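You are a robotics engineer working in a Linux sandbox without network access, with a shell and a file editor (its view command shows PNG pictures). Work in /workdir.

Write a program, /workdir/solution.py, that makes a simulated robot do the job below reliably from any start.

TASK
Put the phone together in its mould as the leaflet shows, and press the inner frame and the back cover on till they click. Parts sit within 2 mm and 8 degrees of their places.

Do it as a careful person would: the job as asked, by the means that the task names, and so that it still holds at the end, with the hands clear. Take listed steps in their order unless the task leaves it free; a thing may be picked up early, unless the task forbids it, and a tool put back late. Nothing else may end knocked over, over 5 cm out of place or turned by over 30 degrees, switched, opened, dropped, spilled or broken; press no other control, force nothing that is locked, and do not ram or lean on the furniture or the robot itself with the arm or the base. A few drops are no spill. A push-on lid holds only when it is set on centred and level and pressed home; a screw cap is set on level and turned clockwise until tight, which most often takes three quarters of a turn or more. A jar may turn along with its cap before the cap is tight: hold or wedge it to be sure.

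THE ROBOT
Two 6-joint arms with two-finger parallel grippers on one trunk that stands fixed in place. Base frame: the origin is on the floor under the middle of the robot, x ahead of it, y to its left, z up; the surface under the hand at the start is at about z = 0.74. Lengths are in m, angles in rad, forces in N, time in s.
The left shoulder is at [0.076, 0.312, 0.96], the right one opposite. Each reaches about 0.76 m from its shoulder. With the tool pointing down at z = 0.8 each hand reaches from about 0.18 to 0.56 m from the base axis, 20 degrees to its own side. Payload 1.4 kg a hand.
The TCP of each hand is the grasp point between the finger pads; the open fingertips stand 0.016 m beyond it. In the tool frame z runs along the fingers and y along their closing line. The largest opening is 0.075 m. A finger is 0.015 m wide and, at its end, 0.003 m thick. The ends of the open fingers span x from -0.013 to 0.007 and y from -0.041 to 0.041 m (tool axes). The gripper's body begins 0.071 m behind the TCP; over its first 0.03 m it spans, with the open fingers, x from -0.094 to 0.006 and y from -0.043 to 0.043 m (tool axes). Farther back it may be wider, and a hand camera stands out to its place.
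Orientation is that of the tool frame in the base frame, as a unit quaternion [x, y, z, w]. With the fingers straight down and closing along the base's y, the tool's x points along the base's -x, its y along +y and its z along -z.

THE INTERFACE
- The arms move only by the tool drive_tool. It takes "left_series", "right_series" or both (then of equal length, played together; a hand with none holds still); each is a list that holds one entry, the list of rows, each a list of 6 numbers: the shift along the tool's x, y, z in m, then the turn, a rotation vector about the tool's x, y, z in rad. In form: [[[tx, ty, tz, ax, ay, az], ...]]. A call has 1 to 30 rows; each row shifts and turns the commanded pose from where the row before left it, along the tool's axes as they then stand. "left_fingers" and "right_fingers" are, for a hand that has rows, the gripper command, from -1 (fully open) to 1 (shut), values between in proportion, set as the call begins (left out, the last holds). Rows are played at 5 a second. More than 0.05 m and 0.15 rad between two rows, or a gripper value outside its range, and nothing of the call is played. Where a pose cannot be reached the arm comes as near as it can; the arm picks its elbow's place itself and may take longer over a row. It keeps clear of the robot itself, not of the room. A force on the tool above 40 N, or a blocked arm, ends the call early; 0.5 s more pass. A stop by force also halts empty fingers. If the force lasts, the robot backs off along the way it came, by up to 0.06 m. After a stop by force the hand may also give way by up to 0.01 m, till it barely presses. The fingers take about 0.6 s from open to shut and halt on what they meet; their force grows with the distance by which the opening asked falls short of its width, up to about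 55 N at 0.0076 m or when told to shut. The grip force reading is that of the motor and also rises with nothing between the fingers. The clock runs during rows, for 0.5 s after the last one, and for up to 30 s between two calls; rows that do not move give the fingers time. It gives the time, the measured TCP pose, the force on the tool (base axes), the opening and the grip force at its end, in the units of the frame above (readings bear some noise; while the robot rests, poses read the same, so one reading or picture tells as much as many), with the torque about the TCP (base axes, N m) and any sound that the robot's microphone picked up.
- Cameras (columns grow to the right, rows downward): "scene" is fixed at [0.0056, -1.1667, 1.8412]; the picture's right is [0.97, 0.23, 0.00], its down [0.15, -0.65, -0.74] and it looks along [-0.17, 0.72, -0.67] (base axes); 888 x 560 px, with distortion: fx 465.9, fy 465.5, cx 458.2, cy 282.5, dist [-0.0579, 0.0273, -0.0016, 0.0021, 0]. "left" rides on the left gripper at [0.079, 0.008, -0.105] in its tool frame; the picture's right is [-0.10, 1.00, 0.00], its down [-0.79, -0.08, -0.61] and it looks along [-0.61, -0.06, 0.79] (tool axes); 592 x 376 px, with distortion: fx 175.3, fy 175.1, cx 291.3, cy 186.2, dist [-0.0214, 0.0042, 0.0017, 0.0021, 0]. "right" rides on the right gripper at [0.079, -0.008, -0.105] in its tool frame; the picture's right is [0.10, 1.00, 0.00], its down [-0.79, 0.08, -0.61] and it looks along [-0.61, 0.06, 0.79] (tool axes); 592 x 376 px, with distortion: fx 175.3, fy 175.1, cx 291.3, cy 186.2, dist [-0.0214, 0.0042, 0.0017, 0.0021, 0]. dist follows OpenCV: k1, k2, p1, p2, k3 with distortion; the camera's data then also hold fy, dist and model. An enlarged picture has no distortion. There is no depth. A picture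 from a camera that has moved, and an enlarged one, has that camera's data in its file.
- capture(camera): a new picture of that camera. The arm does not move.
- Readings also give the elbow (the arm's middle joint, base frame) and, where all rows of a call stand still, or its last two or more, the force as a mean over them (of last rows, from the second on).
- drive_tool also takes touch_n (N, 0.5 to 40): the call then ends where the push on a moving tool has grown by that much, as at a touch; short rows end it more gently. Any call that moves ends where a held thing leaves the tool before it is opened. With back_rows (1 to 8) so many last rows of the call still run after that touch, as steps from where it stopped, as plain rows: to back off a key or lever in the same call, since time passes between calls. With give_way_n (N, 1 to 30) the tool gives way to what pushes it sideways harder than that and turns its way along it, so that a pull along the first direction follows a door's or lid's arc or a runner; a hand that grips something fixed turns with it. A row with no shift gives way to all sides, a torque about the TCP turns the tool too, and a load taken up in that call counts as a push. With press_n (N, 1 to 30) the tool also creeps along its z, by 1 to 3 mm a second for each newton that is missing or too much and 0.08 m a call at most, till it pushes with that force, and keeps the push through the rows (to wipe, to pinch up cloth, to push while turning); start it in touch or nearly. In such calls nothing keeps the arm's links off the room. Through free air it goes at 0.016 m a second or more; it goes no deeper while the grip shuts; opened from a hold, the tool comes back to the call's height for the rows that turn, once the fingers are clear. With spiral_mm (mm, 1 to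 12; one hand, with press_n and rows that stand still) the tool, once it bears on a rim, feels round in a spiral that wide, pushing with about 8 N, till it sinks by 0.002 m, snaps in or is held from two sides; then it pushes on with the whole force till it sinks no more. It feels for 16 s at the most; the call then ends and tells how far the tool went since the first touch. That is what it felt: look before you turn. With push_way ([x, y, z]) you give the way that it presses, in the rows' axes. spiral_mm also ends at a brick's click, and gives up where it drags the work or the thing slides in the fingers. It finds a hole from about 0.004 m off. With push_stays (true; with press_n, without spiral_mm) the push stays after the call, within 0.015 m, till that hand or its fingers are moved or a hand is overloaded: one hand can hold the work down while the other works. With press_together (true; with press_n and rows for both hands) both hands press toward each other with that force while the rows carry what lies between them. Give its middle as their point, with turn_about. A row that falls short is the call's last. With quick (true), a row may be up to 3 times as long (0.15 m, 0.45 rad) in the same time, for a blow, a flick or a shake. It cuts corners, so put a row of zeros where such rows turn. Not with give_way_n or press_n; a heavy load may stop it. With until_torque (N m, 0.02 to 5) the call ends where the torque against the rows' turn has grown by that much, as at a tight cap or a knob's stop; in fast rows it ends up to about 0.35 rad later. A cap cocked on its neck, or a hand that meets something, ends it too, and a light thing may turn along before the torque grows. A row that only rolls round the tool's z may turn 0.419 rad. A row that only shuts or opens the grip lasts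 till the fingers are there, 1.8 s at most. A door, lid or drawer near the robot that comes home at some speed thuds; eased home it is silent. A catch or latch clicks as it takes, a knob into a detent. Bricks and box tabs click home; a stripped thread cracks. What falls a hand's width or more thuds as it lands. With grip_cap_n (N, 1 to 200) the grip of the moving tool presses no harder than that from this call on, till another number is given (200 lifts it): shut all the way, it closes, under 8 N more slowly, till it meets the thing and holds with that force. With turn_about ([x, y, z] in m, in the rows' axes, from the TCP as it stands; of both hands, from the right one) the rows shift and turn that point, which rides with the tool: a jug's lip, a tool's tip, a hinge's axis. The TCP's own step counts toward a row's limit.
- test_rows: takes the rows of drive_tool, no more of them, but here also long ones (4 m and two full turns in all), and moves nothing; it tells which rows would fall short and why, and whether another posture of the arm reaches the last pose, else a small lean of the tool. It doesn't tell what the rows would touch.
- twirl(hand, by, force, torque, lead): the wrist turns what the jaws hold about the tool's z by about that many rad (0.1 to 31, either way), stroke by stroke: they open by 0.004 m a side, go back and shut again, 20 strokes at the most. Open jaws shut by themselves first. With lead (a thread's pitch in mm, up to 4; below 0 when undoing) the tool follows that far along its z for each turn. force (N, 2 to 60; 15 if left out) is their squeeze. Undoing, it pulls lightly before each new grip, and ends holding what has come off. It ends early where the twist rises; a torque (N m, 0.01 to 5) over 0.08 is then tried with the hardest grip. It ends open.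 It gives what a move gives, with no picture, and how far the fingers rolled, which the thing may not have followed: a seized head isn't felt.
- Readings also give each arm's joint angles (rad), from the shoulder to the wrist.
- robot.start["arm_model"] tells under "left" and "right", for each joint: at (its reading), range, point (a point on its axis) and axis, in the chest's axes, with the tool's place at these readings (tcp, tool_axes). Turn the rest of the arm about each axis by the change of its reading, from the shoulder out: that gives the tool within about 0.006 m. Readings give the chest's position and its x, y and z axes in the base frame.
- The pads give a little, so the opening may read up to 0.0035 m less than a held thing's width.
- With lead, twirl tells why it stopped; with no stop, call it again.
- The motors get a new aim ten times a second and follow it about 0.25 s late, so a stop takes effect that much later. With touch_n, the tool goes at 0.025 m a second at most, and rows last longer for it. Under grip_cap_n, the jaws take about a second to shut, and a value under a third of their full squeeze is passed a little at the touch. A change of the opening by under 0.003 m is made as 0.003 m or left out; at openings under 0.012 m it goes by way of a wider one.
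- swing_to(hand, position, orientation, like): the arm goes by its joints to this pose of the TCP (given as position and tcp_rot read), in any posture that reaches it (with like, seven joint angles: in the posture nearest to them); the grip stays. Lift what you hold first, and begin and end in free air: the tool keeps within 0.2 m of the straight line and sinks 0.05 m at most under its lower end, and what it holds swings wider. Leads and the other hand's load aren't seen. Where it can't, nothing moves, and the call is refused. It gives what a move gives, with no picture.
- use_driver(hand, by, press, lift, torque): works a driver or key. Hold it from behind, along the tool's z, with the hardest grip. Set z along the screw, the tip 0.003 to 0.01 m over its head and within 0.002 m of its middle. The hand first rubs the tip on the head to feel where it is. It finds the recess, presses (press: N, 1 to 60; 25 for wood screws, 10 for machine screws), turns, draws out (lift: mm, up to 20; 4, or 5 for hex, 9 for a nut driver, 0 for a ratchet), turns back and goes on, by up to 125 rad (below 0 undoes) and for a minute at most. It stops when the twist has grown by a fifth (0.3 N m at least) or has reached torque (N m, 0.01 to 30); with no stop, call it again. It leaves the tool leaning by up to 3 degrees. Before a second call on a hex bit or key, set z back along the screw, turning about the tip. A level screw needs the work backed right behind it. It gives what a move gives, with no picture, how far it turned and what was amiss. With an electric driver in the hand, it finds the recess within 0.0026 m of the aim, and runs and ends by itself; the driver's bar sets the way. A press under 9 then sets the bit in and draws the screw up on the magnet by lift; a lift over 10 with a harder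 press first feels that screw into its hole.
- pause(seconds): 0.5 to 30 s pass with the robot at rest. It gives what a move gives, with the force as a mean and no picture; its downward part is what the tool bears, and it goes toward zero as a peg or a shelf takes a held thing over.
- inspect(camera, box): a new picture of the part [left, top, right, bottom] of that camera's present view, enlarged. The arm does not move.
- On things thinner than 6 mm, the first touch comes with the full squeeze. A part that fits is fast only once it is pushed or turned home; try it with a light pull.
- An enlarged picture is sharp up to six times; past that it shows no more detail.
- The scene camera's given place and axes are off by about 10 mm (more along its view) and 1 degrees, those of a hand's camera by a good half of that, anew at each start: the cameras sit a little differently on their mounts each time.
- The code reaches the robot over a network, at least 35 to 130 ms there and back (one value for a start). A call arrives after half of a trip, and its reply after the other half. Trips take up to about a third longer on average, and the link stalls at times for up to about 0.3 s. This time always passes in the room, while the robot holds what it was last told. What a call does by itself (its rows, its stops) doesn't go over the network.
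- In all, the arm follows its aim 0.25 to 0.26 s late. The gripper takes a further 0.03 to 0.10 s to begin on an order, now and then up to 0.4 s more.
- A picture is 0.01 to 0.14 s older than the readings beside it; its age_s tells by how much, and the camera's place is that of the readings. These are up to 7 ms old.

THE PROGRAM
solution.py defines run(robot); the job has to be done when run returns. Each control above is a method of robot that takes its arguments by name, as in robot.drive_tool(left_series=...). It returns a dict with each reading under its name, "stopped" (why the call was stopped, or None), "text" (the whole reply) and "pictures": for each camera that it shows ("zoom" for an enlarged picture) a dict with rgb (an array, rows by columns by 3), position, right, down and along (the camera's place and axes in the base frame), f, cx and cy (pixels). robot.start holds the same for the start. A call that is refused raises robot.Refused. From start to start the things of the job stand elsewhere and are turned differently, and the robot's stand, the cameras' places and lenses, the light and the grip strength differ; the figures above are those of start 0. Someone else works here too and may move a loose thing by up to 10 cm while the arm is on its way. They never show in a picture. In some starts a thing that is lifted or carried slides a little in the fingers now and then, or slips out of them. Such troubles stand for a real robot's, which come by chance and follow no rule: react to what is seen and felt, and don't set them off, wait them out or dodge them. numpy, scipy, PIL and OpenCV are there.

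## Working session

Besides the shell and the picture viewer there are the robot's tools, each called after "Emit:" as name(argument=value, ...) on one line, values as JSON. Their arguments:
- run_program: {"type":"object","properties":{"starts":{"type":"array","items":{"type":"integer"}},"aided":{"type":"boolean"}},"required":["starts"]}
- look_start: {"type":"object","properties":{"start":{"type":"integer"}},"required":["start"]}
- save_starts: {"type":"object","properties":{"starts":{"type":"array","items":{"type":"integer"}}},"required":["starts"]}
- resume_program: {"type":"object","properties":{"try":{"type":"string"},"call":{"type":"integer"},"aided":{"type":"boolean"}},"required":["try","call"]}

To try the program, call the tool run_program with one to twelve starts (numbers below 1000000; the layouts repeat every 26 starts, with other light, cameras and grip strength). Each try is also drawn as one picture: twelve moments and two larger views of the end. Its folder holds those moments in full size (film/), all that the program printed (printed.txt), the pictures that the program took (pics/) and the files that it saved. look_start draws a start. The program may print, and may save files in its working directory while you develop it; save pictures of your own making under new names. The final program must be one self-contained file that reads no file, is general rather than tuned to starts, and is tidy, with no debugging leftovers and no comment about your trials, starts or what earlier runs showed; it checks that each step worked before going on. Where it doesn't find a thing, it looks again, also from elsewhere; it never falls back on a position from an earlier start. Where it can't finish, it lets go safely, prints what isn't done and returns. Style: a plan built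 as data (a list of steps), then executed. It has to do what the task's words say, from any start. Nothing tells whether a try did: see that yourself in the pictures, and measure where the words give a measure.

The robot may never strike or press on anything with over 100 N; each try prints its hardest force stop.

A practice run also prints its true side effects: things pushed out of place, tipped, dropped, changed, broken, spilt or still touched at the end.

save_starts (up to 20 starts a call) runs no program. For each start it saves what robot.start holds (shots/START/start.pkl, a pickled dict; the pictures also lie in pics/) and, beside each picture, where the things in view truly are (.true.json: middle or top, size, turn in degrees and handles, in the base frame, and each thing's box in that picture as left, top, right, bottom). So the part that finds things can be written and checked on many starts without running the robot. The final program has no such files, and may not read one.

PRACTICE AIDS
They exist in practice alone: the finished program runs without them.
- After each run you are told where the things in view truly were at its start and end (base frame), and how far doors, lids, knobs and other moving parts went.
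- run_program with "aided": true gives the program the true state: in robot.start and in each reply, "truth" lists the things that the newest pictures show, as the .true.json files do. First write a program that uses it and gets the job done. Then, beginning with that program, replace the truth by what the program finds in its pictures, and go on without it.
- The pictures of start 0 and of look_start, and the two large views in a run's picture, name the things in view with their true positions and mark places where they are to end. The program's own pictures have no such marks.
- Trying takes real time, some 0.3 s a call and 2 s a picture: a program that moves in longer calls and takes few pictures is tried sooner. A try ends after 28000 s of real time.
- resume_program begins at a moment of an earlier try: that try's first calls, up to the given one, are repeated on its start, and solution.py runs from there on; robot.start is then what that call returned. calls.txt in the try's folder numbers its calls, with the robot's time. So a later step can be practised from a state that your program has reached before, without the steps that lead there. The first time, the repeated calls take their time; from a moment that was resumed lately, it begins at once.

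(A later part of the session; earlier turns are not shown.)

Emit:
resume_program(try="049_start176", call=570, aided=true)

```text
start 176: the program ran to its end; ended at 934 s after 1 calls; force stops 0; side effects: ph frame is still touched; picture: runs/056_start176/film.png
truly, at the start (base frame, m): green logic board middle [0.438, -0.115, 0.752], turned -87.0 degrees; yellow charging board middle [0.438, 0.175, 0.752], turned -94.0 degrees; large rear camera middle [0.498, -0.105, 0.753], turned -84.0 degrees; earpiece middle [0.413, -0.17, 0.752], turned -94.0 degrees; loudspeaker middle [0.438, 0.235, 0.752], turned -84.0 degrees; slim battery middle [0.601, 0.035, 0.752], turned -87.0 degrees; dark blue inner frame middle [0.598, 0.183, 0.752], turned -90.0 degrees; orange back cover middle [0.598, -0.113, 0.752], turned -90.0 degrees
truly, at the end (base frame, m): green logic board middle [0.482, -0.01, 0.757], turned -90.0 degrees; large rear camera middle [0.514, -0.029, 0.758], turned -90.0 degrees; small rear camera middle [0.515, -0.01, 0.758], turned -90.0 degrees; slim battery middle [0.494, 0.043, 0.757], turned -90.0 degrees; dark blue inner frame middle [0.493, 0.035, 0.759], turned -90.0 degrees; orange back cover middle [0.598, -0.113, 0.752], turned -90.0 degrees; stripped phone chassis middle [0.493, 0.035, 0.755], turned -90.0 degrees; aluminium phone mould middle [0.493, 0.035, 0.753], turned -90.0 degrees; blue parts mat middle [0.513, 0.035, 0.745], turned -90.0 degrees; phone leaflet middle [0.775, -0.032, 0.873], turned -94.0 degrees
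green logic board [0.482, -0.01, 0.757] -90.0 0 [0.755, 0.759]
large rear camera [0.514, -0.029, 0.758] -90.0 0 [0.755, 0.761]
small rear camera [0.515, -0.01, 0.758] -90.0 0 [0.755, 0.761]
slim battery [0.494, 0.043, 0.757] -90.0 0 [0.755, 0.76]
dark blue inner frame [0.493, 0.035, 0.759] -90.0 0 [0.757, 0.761]
orange back cover [0.598, -0.113, 0.752] -90.0 0 [0.75, 0.753]
stripped phone chassis [0.493, 0.035, 0.755] -90.0 0 [0.753, 0.757]
aluminium phone mould [0.493, 0.035, 0.753] -90.0 0 [0.743, 0.763]
blue parts mat [0.513, 0.035, 0.745] -90.0 0 [0.74, 0.75]
phone leaflet [0.775, -0.032, 0.873] -94.0 0 [0.74, 1.005]
```

```bash
cd /workdir; cat exp/pop.py | head -50
```

```text
LAST = {}


def truth(robot, tag, camera="left"):
    out = []
    for t in robot.capture(camera=camera).get("truth", []):
        if "leaflet" not in t["name"]:
            key = (t["tilt"], str(t["foot_top_z"]))
            if LAST.get(t["name"], key) != key:
                out.append(f'{t["name"][-11:]} {t["centre"]} {t["yaw"]} tilt {t["tilt"]} {t["foot_top_z"]};')
            LAST[t["name"]] = key
    note("TRUTH", tag, "c", CALLS[0], *out)


for name in ("pick", "place", "nudge", "press", "take_off"):
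    @around(Hands, name)
    def _(call, self, *a, name=name):
        try:
            call()
        finally:
            truth(self.robot, "after " + name, self.active.side if self.active else "scene")
for step in FILLING + CLOSING + REOPENING:
    step.action = getattr(Hands, step.action.__name__)


def EXPERIMENT(hands):
    truth(hands.robot, "scene", "scene")
    hands.arms[0].clicks, hands.arms[1].clicks = 1, 0
    left = execute(hands.robot, hands, CLOSING[-2:])
    trouble_with(hands.robot, hands.park)
    print("left", [s.text for s in left])
```

Emit:
resume_program(try="049_start176", call=571, aided=true)

```text
start 176: the program ran to its end; ended at 936 s after 1 calls; force stops 0; side effects: none; picture: runs/057_start176/film.png
truly, at the start (base frame, m): green logic board middle [0.438, -0.115, 0.752], turned -87.0 degrees; yellow charging board middle [0.438, 0.175, 0.752], turned -94.0 degrees; large rear camera middle [0.498, -0.105, 0.753], turned -84.0 degrees; earpiece middle [0.413, -0.17, 0.752], turned -94.0 degrees; loudspeaker middle [0.438, 0.235, 0.752], turned -84.0 degrees; slim battery middle [0.601, 0.035, 0.752], turned -87.0 degrees; dark blue inner frame middle [0.598, 0.183, 0.752], turned -90.0 degrees; orange back cover middle [0.598, -0.113, 0.752], turned -90.0 degrees
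truly, at the end (base frame, m): green logic board middle [0.482, -0.01, 0.757], turned -90.0 degrees; large rear camera middle [0.514, -0.029, 0.758], turned -90.0 degrees; small rear camera middle [0.515, -0.01, 0.758], turned -90.0 degrees; slim battery middle [0.494, 0.043, 0.758], turned -90.0 degrees; dark blue inner frame middle [0.493, 0.035, 0.759], turned -90.0 degrees; orange back cover middle [0.598, -0.113, 0.752], turned -90.0 degrees; stripped phone chassis middle [0.493, 0.035, 0.755], turned -90.0 degrees; aluminium phone mould middle [0.493, 0.035, 0.753], turned -90.0 degrees; blue parts mat middle [0.513, 0.035, 0.745], turned -90.0 degrees; phone leaflet middle [0.775, -0.032, 0.873], turned -94.0 degrees
green logic board [0.482, -0.01, 0.757] -90.0 0 [0.755, 0.759]
large rear camera [0.514, -0.029, 0.758] -90.0 0 [0.755, 0.761]
small rear camera [0.515, -0.01, 0.758] -90.0 0 [0.755, 0.761]
slim battery [0.494, 0.043, 0.758] -90.0 0 [0.755, 0.76]
dark blue inner frame [0.493, 0.035, 0.759] -90.0 0 [0.758, 0.761]
orange back cover [0.598, -0.113, 0.752] -90.0 0 [0.75, 0.753]
stripped phone chassis [0.493, 0.035, 0.755] -90.0 0 [0.753, 0.758]
aluminium phone mould [0.493, 0.035, 0.753] -90.0 0 [0.743, 0.763]
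blue parts mat [0.513, 0.035, 0.745] -90.0 0 [0.74, 0.75]
phone leaflet [0.775, -0.032, 0.873] -94.0 0 [0.74, 1.005]
```

Emit:
resume_program(try="049_start176", call=574, aided=true)

```text
start 176: the program ran to its end; ended at 957 s after 1 calls; force stops 0; side effects: none; picture: runs/058_start176/film.png
truly, at the start (base frame, m): green logic board middle [0.438, -0.115, 0.752], turned -87.0 degrees; yellow charging board middle [0.438, 0.175, 0.752], turned -94.0 degrees; large rear camera middle [0.498, -0.105, 0.753], turned -84.0 degrees; earpiece middle [0.413, -0.17, 0.752], turned -94.0 degrees; loudspeaker middle [0.438, 0.235, 0.752], turned -84.0 degrees; slim battery middle [0.601, 0.035, 0.752], turned -87.0 degrees; dark blue inner frame middle [0.598, 0.183, 0.752], turned -90.0 degrees; orange back cover middle [0.598, -0.113, 0.752], turned -90.0 degrees
truly, at the end (base frame, m): green logic board middle [0.482, -0.01, 0.757], turned -90.0 degrees; large rear camera middle [0.514, -0.029, 0.758], turned -90.0 degrees; small rear camera middle [0.515, -0.01, 0.758], turned -90.0 degrees; slim battery middle [0.494, 0.043, 0.758], turned -90.0 degrees; dark blue inner frame middle [0.493, 0.035, 0.759], turned -90.0 degrees; orange back cover middle [0.598, -0.113, 0.752], turned -90.0 degrees
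green logic board [0.482, -0.01, 0.757] -90.0 0 [0.755, 0.759]
large rear camera [0.514, -0.029, 0.758] -90.0 0 [0.755, 0.761]
small rear camera [0.515, -0.01, 0.758] -90.0 0 [0.755, 0.761]
slim battery [0.494, 0.043, 0.758] -90.0 0 [0.755, 0.76]
dark blue inner frame [0.493, 0.035, 0.759] -90.0 0 [0.758, 0.761]
orange back cover [0.598, -0.113, 0.752] -90.0 0 [0.75, 0.753]
```

Emit:
resume_program(try="049_start176", call=595, aided=true)

```text
start 176: the program ran to its end; ended at 991 s after 1 calls; force stops 0; side effects: ph cover is still touched; picture: runs/059_start176/film.png
truly, at the start (base frame, m): green logic board middle [0.438, -0.115, 0.752], turned -87.0 degrees; yellow charging board middle [0.438, 0.175, 0.752], turned -94.0 degrees; large rear camera middle [0.498, -0.105, 0.753], turned -84.0 degrees; earpiece middle [0.413, -0.17, 0.752], turned -94.0 degrees; loudspeaker middle [0.438, 0.235, 0.752], turned -84.0 degrees; slim battery middle [0.601, 0.035, 0.752], turned -87.0 degrees; dark blue inner frame middle [0.598, 0.183, 0.752], turned -90.0 degrees; orange back cover middle [0.598, -0.113, 0.752], turned -90.0 degrees
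truly, at the end (base frame, m): green logic board middle [0.482, -0.01, 0.757], turned -90.0 degrees; large rear camera middle [0.514, -0.029, 0.758], turned -90.0 degrees; small rear camera middle [0.515, -0.01, 0.758], turned -90.0 degrees; slim battery middle [0.494, 0.043, 0.758], turned -90.0 degrees; dark blue inner frame middle [0.493, 0.035, 0.759], turned -90.0 degrees; orange back cover middle [0.492, 0.031, 0.765], turned -90.0 degrees; stripped phone chassis middle [0.493, 0.035, 0.755], turned -90.0 degrees; aluminium phone mould middle [0.493, 0.035, 0.753], turned -90.0 degrees; blue parts mat middle [0.513, 0.035, 0.745], turned -90.0 degrees; phone leaflet middle [0.775, -0.032, 0.873], turned -94.0 degrees
green logic board [0.482, -0.01, 0.757] -90.0 0 [0.755, 0.759]
large rear camera [0.514, -0.029, 0.758] -90.0 0 [0.755, 0.761]
small rear camera [0.515, -0.01, 0.758] -90.0 0 [0.755, 0.761]
slim battery [0.494, 0.043, 0.758] -90.0 0 [0.755, 0.76]
dark blue inner frame [0.493, 0.035, 0.759] -90.0 0 [0.758, 0.761]
orange back cover [0.492, 0.031, 0.765] -90.0 0 [0.763, 0.767]
stripped phone chassis [0.493, 0.035, 0.755] -90.0 0 [0.753, 0.758]
aluminium phone mould [0.493, 0.035, 0.753] -90.0 0 [0.743, 0.763]
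blue parts mat [0.513, 0.035, 0.745] -90.0 0 [0.74, 0.75]
phone leaflet [0.775, -0.032, 0.873] -94.0 0 [0.74, 1.005]
```

```bash
cd /workdir; sed -n 590,612p runs/049_start176/calls.txt | tr '\n' ';'
```

```text
590 984.2 s drive_tool;591 984.3 s inspect;592 984.5 s inspect;593 987.8 s drive_tool;594 990.9 s drive_tool;595 991.0 s inspect;596 991.2 s inspect;597 993.4 s drive_tool;598 994.3 s swing_to;599 997.4 s drive_tool;600 997.5 s inspect;601 997.6 s inspect;602 1001.0 s drive_tool;603 1001.2 s inspect;604 1001.4 s inspect;605 1003.0 s drive_tool;606 1005.1 s drive_tool;607 1006.5 s drive_tool;608 1006.7 s inspect;609 1006.8 s inspect;610 1009.3 s drive_tool;611 1011.7 s drive_tool;612 1013.2 s drive_tool;
```

Emit:
resume_program(try="049_start176", call=604, aided=true)

```text
start 176: the program ran to its end; ended at 1002 s after 1 calls; force stops 0; side effects: ph cover is still touched; picture: runs/060_start176/film.png
truly, at the start (base frame, m): green logic board middle [0.438, -0.115, 0.752], turned -87.0 degrees; yellow charging board middle [0.438, 0.175, 0.752], turned -94.0 degrees; large rear camera middle [0.498, -0.105, 0.753], turned -84.0 degrees; earpiece middle [0.413, -0.17, 0.752], turned -94.0 degrees; loudspeaker middle [0.438, 0.235, 0.752], turned -84.0 degrees; slim battery middle [0.601, 0.035, 0.752], turned -87.0 degrees; dark blue inner frame middle [0.598, 0.183, 0.752], turned -90.0 degrees; orange back cover middle [0.598, -0.113, 0.752], turned -90.0 degrees
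truly, at the end (base frame, m): dark blue inner frame middle [0.493, 0.035, 0.759], turned -90.0 degrees; orange back cover middle [0.493, 0.035, 0.765], turned -90.0 degrees; stripped phone chassis middle [0.493, 0.035, 0.755], turned -90.0 degrees; aluminium phone mould middle [0.493, 0.035, 0.753], turned -90.0 degrees; blue parts mat middle [0.513, 0.035, 0.745], turned -90.0 degrees; phone leaflet middle [0.775, -0.032, 0.873], turned -94.0 degrees
dark blue inner frame [0.493, 0.035, 0.759] -90.0 0 [0.758, 0.761]
orange back cover [0.493, 0.035, 0.765] -90.0 1 [0.763, 0.767]
stripped phone chassis [0.493, 0.035, 0.755] -90.0 0 [0.753, 0.758]
aluminium phone mould [0.493, 0.035, 0.753] -90.0 0 [0.743, 0.763]
blue parts mat [0.513, 0.035, 0.745] -90.0 0 [0.74, 0.75]
phone leaflet [0.775, -0.032, 0.873] -94.0 0 [0.74, 1.005]
```

Emit:
resume_program(try="049_start176", call=605, aided=true)

```text
start 176: the program ran to its end; ended at 1003 s after 1 calls; force stops 0; side effects: none; picture: runs/061_start176/film.png
truly, at the start (base frame, m): green logic board middle [0.438, -0.115, 0.752], turned -87.0 degrees; yellow charging board middle [0.438, 0.175, 0.752], turned -94.0 degrees; large rear camera middle [0.498, -0.105, 0.753], turned -84.0 degrees; earpiece middle [0.413, -0.17, 0.752], turned -94.0 degrees; loudspeaker middle [0.438, 0.235, 0.752], turned -84.0 degrees; slim battery middle [0.601, 0.035, 0.752], turned -87.0 degrees; dark blue inner frame middle [0.598, 0.183, 0.752], turned -90.0 degrees; orange back cover middle [0.598, -0.113, 0.752], turned -90.0 degrees
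truly, at the end (base frame, m): dark blue inner frame middle [0.493, 0.035, 0.759], turned -90.0 degrees; orange back cover middle [0.493, 0.035, 0.764], turned -90.0 degrees; stripped phone chassis middle [0.493, 0.035, 0.755], turned -90.0 degrees; aluminium phone mould middle [0.493, 0.035, 0.753], turned -90.0 degrees; blue parts mat middle [0.513, 0.035, 0.745], turned -90.0 degrees; phone leaflet middle [0.775, -0.032, 0.873], turned -94.0 degrees
dark blue inner frame [0.493, 0.035, 0.759] -90.0 0 [0.758, 0.761]
orange back cover [0.493, 0.035, 0.764] -90.0 0 [0.763, 0.766]
stripped phone chassis [0.493, 0.035, 0.755] -90.0 0 [0.753, 0.758]
aluminium phone mould [0.493, 0.035, 0.753] -90.0 0 [0.743, 0.763]
blue parts mat [0.513, 0.035, 0.745] -90.0 0 [0.74, 0.75]
phone leaflet [0.775, -0.032, 0.873] -94.0 0 [0.74, 1.005]
```

```bash
cd /workdir && cat > solution.py <<'E'
def run(robot):
    for camera in ("scene", "right", "left"):
        for t in robot.capture(camera=camera).get("truth", []):
            if "batt" in t["name"] or "cover" in t["name"]:
                print(camera, t["name"], t["centre"], t["yaw"], t["tilt"], t["foot_top_z"])
E
```

```text
(no output)
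```

Emit:
resume_program(try="049_start176", call=604, aided=true)

```text
start 176: the program ran to its end; ended at 1002 s after 3 calls; force stops 0; side effects: ph cover is still touched; picture: runs/062_start176/film.png
truly, at the start (base frame, m): green logic board middle [0.438, -0.115, 0.752], turned -87.0 degrees; yellow charging board middle [0.438, 0.175, 0.752], turned -94.0 degrees; large rear camera middle [0.498, -0.105, 0.753], turned -84.0 degrees; earpiece middle [0.413, -0.17, 0.752], turned -94.0 degrees; loudspeaker middle [0.438, 0.235, 0.752], turned -84.0 degrees; slim battery middle [0.601, 0.035, 0.752], turned -87.0 degrees; dark blue inner frame middle [0.598, 0.183, 0.752], turned -90.0 degrees; orange back cover middle [0.598, -0.113, 0.752], turned -90.0 degrees
truly, at the end (base frame, m): dark blue inner frame middle [0.493, 0.035, 0.759], turned -90.0 degrees; orange back cover middle [0.493, 0.035, 0.765], turned -90.0 degrees; stripped phone chassis middle [0.493, 0.035, 0.755], turned -90.0 degrees; aluminium phone mould middle [0.493, 0.035, 0.753], turned -90.0 degrees; blue parts mat middle [0.513, 0.035, 0.745], turned -90.0 degrees; phone leaflet middle [0.775, -0.032, 0.873], turned -94.0 degrees
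scene orange back cover [0.493, 0.035, 0.765] -90.0 1 [0.763, 0.767]
right orange back cover [0.493, 0.035, 0.765] -90.0 1 [0.763, 0.767]
left orange back cover [0.493, 0.035, 0.765] -90.0 1 [0.763, 0.767]
```

Emit:
resume_program(try="049_start176", call=605, aided=true)

```text
start 176: the program ran to its end; ended at 1004 s after 3 calls; force stops 0; side effects: none; picture: runs/063_start176/film.png
truly, at the start (base frame, m): green logic board middle [0.438, -0.115, 0.752], turned -87.0 degrees; yellow charging board middle [0.438, 0.175, 0.752], turned -94.0 degrees; large rear camera middle [0.498, -0.105, 0.753], turned -84.0 degrees; earpiece middle [0.413, -0.17, 0.752], turned -94.0 degrees; loudspeaker middle [0.438, 0.235, 0.752], turned -84.0 degrees; slim battery middle [0.601, 0.035, 0.752], turned -87.0 degrees; dark blue inner frame middle [0.598, 0.183, 0.752], turned -90.0 degrees; orange back cover middle [0.598, -0.113, 0.752], turned -90.0 degrees
truly, at the end (base frame, m): dark blue inner frame middle [0.493, 0.035, 0.759], turned -90.0 degrees; orange back cover middle [0.493, 0.035, 0.764], turned -90.0 degrees; stripped phone chassis middle [0.493, 0.035, 0.755], turned -90.0 degrees; aluminium phone mould middle [0.493, 0.035, 0.753], turned -90.0 degrees; blue parts mat middle [0.513, 0.035, 0.745], turned -90.0 degrees; phone leaflet middle [0.775, -0.032, 0.873], turned -94.0 degrees
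scene orange back cover [0.493, 0.035, 0.764] -90.0 0 [0.763, 0.766]
right orange back cover [0.493, 0.035, 0.764] -90.0 0 [0.763, 0.766]
left orange back cover [0.493, 0.035, 0.764] -90.0 0 [0.763, 0.766]
```

Emit:
resume_program(try="049_start176", call=607, aided=true)

```text
start 176: the program ran to its end; ended at 1007 s after 3 calls; force stops 0; side effects: none; picture: runs/064_start176/film.png
truly, at the start (base frame, m): green logic board middle [0.438, -0.115, 0.752], turned -87.0 degrees; yellow charging board middle [0.438, 0.175, 0.752], turned -94.0 degrees; large rear camera middle [0.498, -0.105, 0.753], turned -84.0 degrees; earpiece middle [0.413, -0.17, 0.752], turned -94.0 degrees; loudspeaker middle [0.438, 0.235, 0.752], turned -84.0 degrees; slim battery middle [0.601, 0.035, 0.752], turned -87.0 degrees; dark blue inner frame middle [0.598, 0.183, 0.752], turned -90.0 degrees; orange back cover middle [0.598, -0.113, 0.752], turned -90.0 degrees
truly, at the end (base frame, m): dark blue inner frame middle [0.493, 0.035, 0.759], turned -90.0 degrees; orange back cover middle [0.493, 0.035, 0.764], turned -90.0 degrees; stripped phone chassis middle [0.493, 0.035, 0.755], turned -90.0 degrees; aluminium phone mould middle [0.493, 0.035, 0.753], turned -90.0 degrees; blue parts mat middle [0.513, 0.035, 0.745], turned -90.0 degrees; phone leaflet middle [0.775, -0.032, 0.873], turned -94.0 degrees
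scene orange back cover [0.493, 0.035, 0.764] -90.0 0 [0.763, 0.766]
right orange back cover [0.493, 0.035, 0.764] -90.0 0 [0.763, 0.766]
left orange back cover [0.493, 0.035, 0.764] -90.0 0 [0.763, 0.766]
```

```bash
cd /workdir; wc -l src/*.py; cat src/00_head.py src/40_arm.py
```

```text
   73 src/00_head.py
  360 src/10_edges.py
  202 src/20_models.py
  143 src/30_kin.py
  210 src/40_arm.py
  377 src/50_bench.py
  398 src/60_job.py
  365 src/90_dev.py
 2128 total
"""Puts the phone together in its mould, in the order of the leaflet.

The arms' readings are too coarse for pockets with 0.3 mm of play, so every pose that matters is
measured by fitting edge models of the mould, the parts and the fingers to hand camera pictures.
Lengths are in mm and angles in rad. The work frame has x along the mat and z up; its origin is
over the mat's middle, level with the top of the mould's plate.
"""
import functools
import itertools
from dataclasses import dataclass, replace

import cv2
import numpy as np
from scipy.ndimage import gaussian_filter1d
from scipy.spatial import ConvexHull
from scipy.spatial.transform import Rotation

DEG = np.pi / 180
DICE = np.random.default_rng(0)


# ---------------------------------------------------------------- poses as 4 x 4 matrices

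def pose(shift=(0, 0, 0), turn=(0, 0, 0)):
    T = np.eye(4)
    T[:3, :3] = cv2.Rodrigues(np.array(turn, float))[0]
    T[:3, 3] = shift
    return T


def flat(x, y, z, yaw=0.0):
    return pose((x, y, z), (0, 0, yaw))


def from_axes(axes, origin):
    u, _, vt = np.linalg.svd(np.array(axes, float).T)
    T = np.eye(4)
    T[:3, :3], T[:3, 3] = u @ vt, origin
    return T


def inv(T):
    S = np.eye(4)
    S[:3, :3] = T[:3, :3].T
    S[:3, 3] = -T[:3, :3].T @ T[:3, 3]
    return S


def carry(T, points):
    return np.asarray(points, float) @ T[:3, :3].T + T[:3, 3]


def twist(T):
    """The shift and the rotation vector of a pose."""
    return np.r_[T[:3, 3], Rotation.from_matrix(T[:3, :3]).as_rotvec()]


def yaw_of(T):
    return np.arctan2(T[1, 0], T[0, 0])


def wrap(angle, period=2 * np.pi):
    return (angle + period / 2) % period - period / 2


def unit(v):
    return v / np.maximum(np.linalg.norm(v, axis=-1, keepdims=True), 1e-9)


def about(T, point, turn):
    """The pose T, turned by a rotation vector about a point."""
    return pose(point) @ pose(turn=turn) @ pose(-np.asarray(point, float)) @ T


# ---------------------------------------------------------------- one arm with its camera

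class Trouble(Exception):
    """A step has not gone as it should; the text tells how."""


class Setback(Trouble):
    """The inner frame or the back cover has to come off again."""


class Arm:
    """Moves by joint angles. A joint sticks till its aim leads it by its slack, and comes to rest a little by chance."""
    STIFFNESS = np.array([80, 80, 80, 10, 10, 10]) * 1000.0    # N mm / rad
    SLACK = np.array([0.33, 1.0, 0.44, 0.56, 0.56, 0.38]) * DEG
    ROW = np.array([1000, 1000, 1000, 1, 1, 1])

    def __init__(self, robot, side, work):
        self.robot, self.side = robot, side
        self.chain = Chain(robot.start, side)
        self.errors = Errors(self.chain, work)
        self.mount, self.lens = camera_mount(side), robot.start["pictures"][side]
        self.clicks, self.calibrated, self.sighted = 0, False, False
        self.read(robot.start)
        self.take_aim()

    # -- readings

    def read(self, reply):
        """Takes the joint angles that agree best with the rounded readings of the angles and the pose."""
        angles = np.array(reply[self.side + "_joint angles"])[Chain.JOINTS]
        T, slopes = self.chain.with_slopes(angles)
        turn = Rotation.from_quat(reply[self.side + "_tcp_rot"]) * Rotation.from_matrix(T[:3, :3].T)
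        miss = np.r_[1000 * np.array(reply[self.side + "_position"]) - T[:3, 3], turn.as_rotvec(), np.zeros(6)]
        noise = np.repeat([0.1, 0.0007, 0.0006], [3, 3, 6])
        self.q = angles + np.linalg.lstsq(np.r_[slopes, np.eye(6)] / noise[:, None], miss / noise, rcond=None)[0]
        self.opening = 1000 * reply[self.side + "_grip_width"]
        self.listen(reply)

    def listen(self, reply):
        """Counts the catches that have snapped in, less those that have popped out."""
        heard = str(reply.get("heard"))
        self.clicks += heard.count("snap") - heard.count("pop")

    @property
    def tool(self):
        return self.errors.tool(self.q)

    @property
    def tip(self):
        return carry(self.tool, (0, 0, TIP))

    def room(self, T):
        return self.chain.room(self.errors.posture(T))

    def strain(self, T):
        """How awkward a pose is: the straighter the elbow, the less sure is the hand."""
        q = self.errors.posture(T)
        room = self.chain.room(q)
        return np.inf if room < 0.03 else 3 / (q[2] - 0.2) + 50 * max(0.85 - q[2], 0) + 10 * max(0.15 - room, 0)

    def within_reach(self, T):
        """The pose T, leaning outward about the fingertips as far as it takes to be in reach."""
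        tip = carry(T, (0, 0, TIP))
        out = tip - carry(inv(self.errors.frame()), self.chain.points[0])
        axis = unit(np.cross(out, (0, 0, 1)))
        leaning = (about(T, tip, axis * tilt) for tilt in np.arange(0, 40, 1.5) * DEG)
        return next((S for S in leaning if self.room(S) > 0), T)

    # -- moving

    def take_aim(self):
        """Sets the commanded pose afresh, to where the arm is; rows only add to it."""
        self.command = T = self.chain.forward(self.q)
        self.bias, self.bias_doubt = np.zeros(6), 2.0
        self.read(self.robot.swing_to(hand=self.side, position=(T[:3, 3] / 1000).tolist(),
                                      orientation=Rotation.from_matrix(T[:3, :3]).as_quat().tolist(),
                                      like=np.insert(self.q, 2, 0).tolist()))

    def play(self, rows, **options):
        for first in range(0, len(rows), 30):
            reply = self.robot.drive_tool(**{self.side + "_series": [rows[first:first + 30]]}, **options)
            self.read(reply)
            if reply["stopped"]:
                self.take_aim()
                raise Trouble(f"the {self.side} arm was stopped: {reply['stopped']}")

    def drive(self, aims):
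        """Plays aims for the joints. The rows are rounded as the robot rounds them, so that they add up exactly."""
        rows = []
        for aim in aims:
            target = self.chain.forward(aim)
            whole = twist(inv(self.command) @ target)
            for left in range(int(max(np.linalg.norm(whole[:3]) / 45, np.linalg.norm(whole[3:]) / 0.14)) + 1, 0, -1):
                row = (twist(inv(self.command) @ target) / left / self.ROW).round(4)
                self.command = self.command @ pose(*(row * self.ROW).reshape(2, 3))
                rows.append(row.tolist())
        self.play(rows)

    def follow(self, postures, free=True):
        """Leads the joints through postures and leaves their aims in the middle of their slack.
        A move that ends in free air also tells what bias the aims need."""
        here, lead, aims = self.q, np.zeros(6), []
        for q in postures:
            last, lead = lead, np.where(np.abs(q - here) > 1e-5, np.sign(q - here) * self.SLACK, lead)
            aims += [here + lead] * bool((last != lead).any() and np.abs(q - here).max() < 2 * DEG) + [q + lead]
            here = q
        self.bias_doubt += 0.02 + 2 * np.abs(here - self.q).max()
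        self.drive(np.array(aims + [here + lead, here]) + self.bias)
        if free and np.abs(here - self.q).max() > 3 * DEG:
            self.take_aim()
        elif free:
            self.bias_doubt /= 1 + self.bias_doubt
            self.bias = np.clip(self.bias + self.bias_doubt * (here - self.q), -1.5 * DEG, 1.5 * DEG)

    def posture(self, T):
        q = self.errors.posture(T)
        if self.chain.room(q) < -0.1:
            raise Trouble(f"the {self.side} arm cannot reach {T[:3, 3].round()}")
        return q

    def path(self, start, goal, step, arch=0.0):
        """Postures from one to another, with the tool's height changing evenly, but for an arch over the way."""
        ends = [self.chain.forward(q) for q in (start, goal)]
        change = twist(inv(ends[0]) @ ends[1])
        count = int(max(np.linalg.norm(change[:3]) / step, np.abs(goal - start).max() / 0.11)) + 1
        postures, arch = [], min(arch * np.linalg.norm(change[:3]), 20)
        for share in np.arange(1, count) / count:
            q = start + share * (goal - start)
            T = self.chain.forward(q)
            T[2, 3] = ends[0][2, 3] + share * (ends[1][2, 3] - ends[0][2, 3]) + arch * np.sqrt(np.sin(np.pi * share))
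            level = self.chain.solve(T, q)
            postures.append(q if level is None else level)
        return postures + [goal]

    def go(self, *poses, step=25.0, arch=0.0, free=True):
        """Moves the tool through poses in the work frame."""
        postures = [self.q]
        for T in poses:
            postures += self.path(postures[-1], self.posture(T), step, arch)
        last = postures[-1] - postures[-2]
        ease = [postures[-1] - share * last for share in (0.4, 0.12)] if step > 8 else []
        self.follow(postures[1:-1] + ease + postures[-1:], free)

    def hop(self, T):
        """Comes down on a pose from 8 mm above it, with every joint sliding, always the same way."""
        goal, way = self.posture(T), np.array([0, 0, -0.7, 0, 0.6, 0.5]) * DEG
        slopes = self.chain.with_slopes(goal)[1][:3]
        way[[0, 1, 3]] = np.linalg.solve(slopes[:, [0, 1, 3]], (0, 0, 8) - slopes @ way)
        self.follow([(self.q + goal + way) / 2] + [goal + share * way for share in (1, 1, 0.75, 0.5, 0.25, 0)])

    def push(self, point, forces):
        """From a touch, bears on a point with one force (work frame) after the other. A click skips to the last force."""
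        start, clicks, frame = self.q, self.clicks, self.errors.frame()
        T, slopes = self.chain.with_slopes(start + self.errors.offsets(start, self.errors.x))
        lever, last = carry(frame, point) - T[:3, 3], start
        for index, force in enumerate(np.array(forces) @ frame[:3, :3].T, 1):
            if self.clicks == clicks or index == len(forces):
                aim = start + slopes.T @ np.r_[force, np.cross(lever, force)] / self.STIFFNESS
                self.drive(np.r_[np.linspace(last, aim, 5)[1:], [aim, aim]] + self.bias)
                last = aim

    def fingers(self, opening):
        """Sets the opening. The cap on the grip stays while they open, so that a part gets no last hard squeeze."""
        if abs(opening - self.opening) > 0.5:
            cap = {"grip_cap_n": 200} if opening < self.opening else {}
            self.play([[0] * 6], **{self.side + "_fingers": 1 - 2 * opening / WIDEST}, **cap)

    def grip(self, forces):
        """Shuts the fingers with one force after the other."""
        for force in forces:
            self.play([[0] * 6], **{self.side + "_fingers": 1}, grip_cap_n=force)

    # -- looking

    def picture(self, points, margin=4):
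        """An enlarged picture of points in the camera's frame, as far as they are in view."""
        height, width = self.lens["rgb"].shape[:2]
        size = np.array([width, height])
        uv = (self.lens["cx"], self.lens["cy"]) + self.lens["f"] * points[:, :2] / points[:, 2:].clip(1)
        low, high = (uv.min(0) - margin).clip(0, size), (uv.max(0) + margin).clip(0, size)
        half = size / 2 * np.clip(((high - low) / size).max(), 1 / 6, 1)
        middle = ((low + high) / 2).clip(half, size - half)
        box = np.rint(np.r_[middle - half, middle + half]).astype(int).tolist()
        reply = self.robot.inspect(camera=self.side, box=box)
        self.listen(reply)
        return Picture(reply["pictures"]["zoom"])

    def in_view(self, points):
        """Which points in the camera's frame the picture shows."""
        height, width = self.lens["rgb"].shape[:2]
        return (np.abs(points[:, :2]) * self.lens["f"] < points[:, 2:] * (width / 2, height / 2)).all(1)

    @property
    def solids(self):
        return placed(hand_solids(self.opening), inv(self.mount))

    def calibrate(self):
        """Finds how the camera sits from where it sees the fingers."""
        found = Fit(inv(camera_mount(self.side)), doubt=covariance([5, 5, 5, 0.008, 0.008, 0.008]))
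        for opening in (WIDEST, 36):
            self.fingers(opening)
            model, prior = finger_edges(self.opening), found
            sight = Sight([self.picture(carry(prior.T, model.corners[:, 0]), 20 if opening > 50 else 4)], np.eye(4), [])
            found = sight.seek(model, prior.T, prior.doubt, 1.5)
            if found.share < 0.6:
                return False
        self.mount = inv(found.T)
        return True
```

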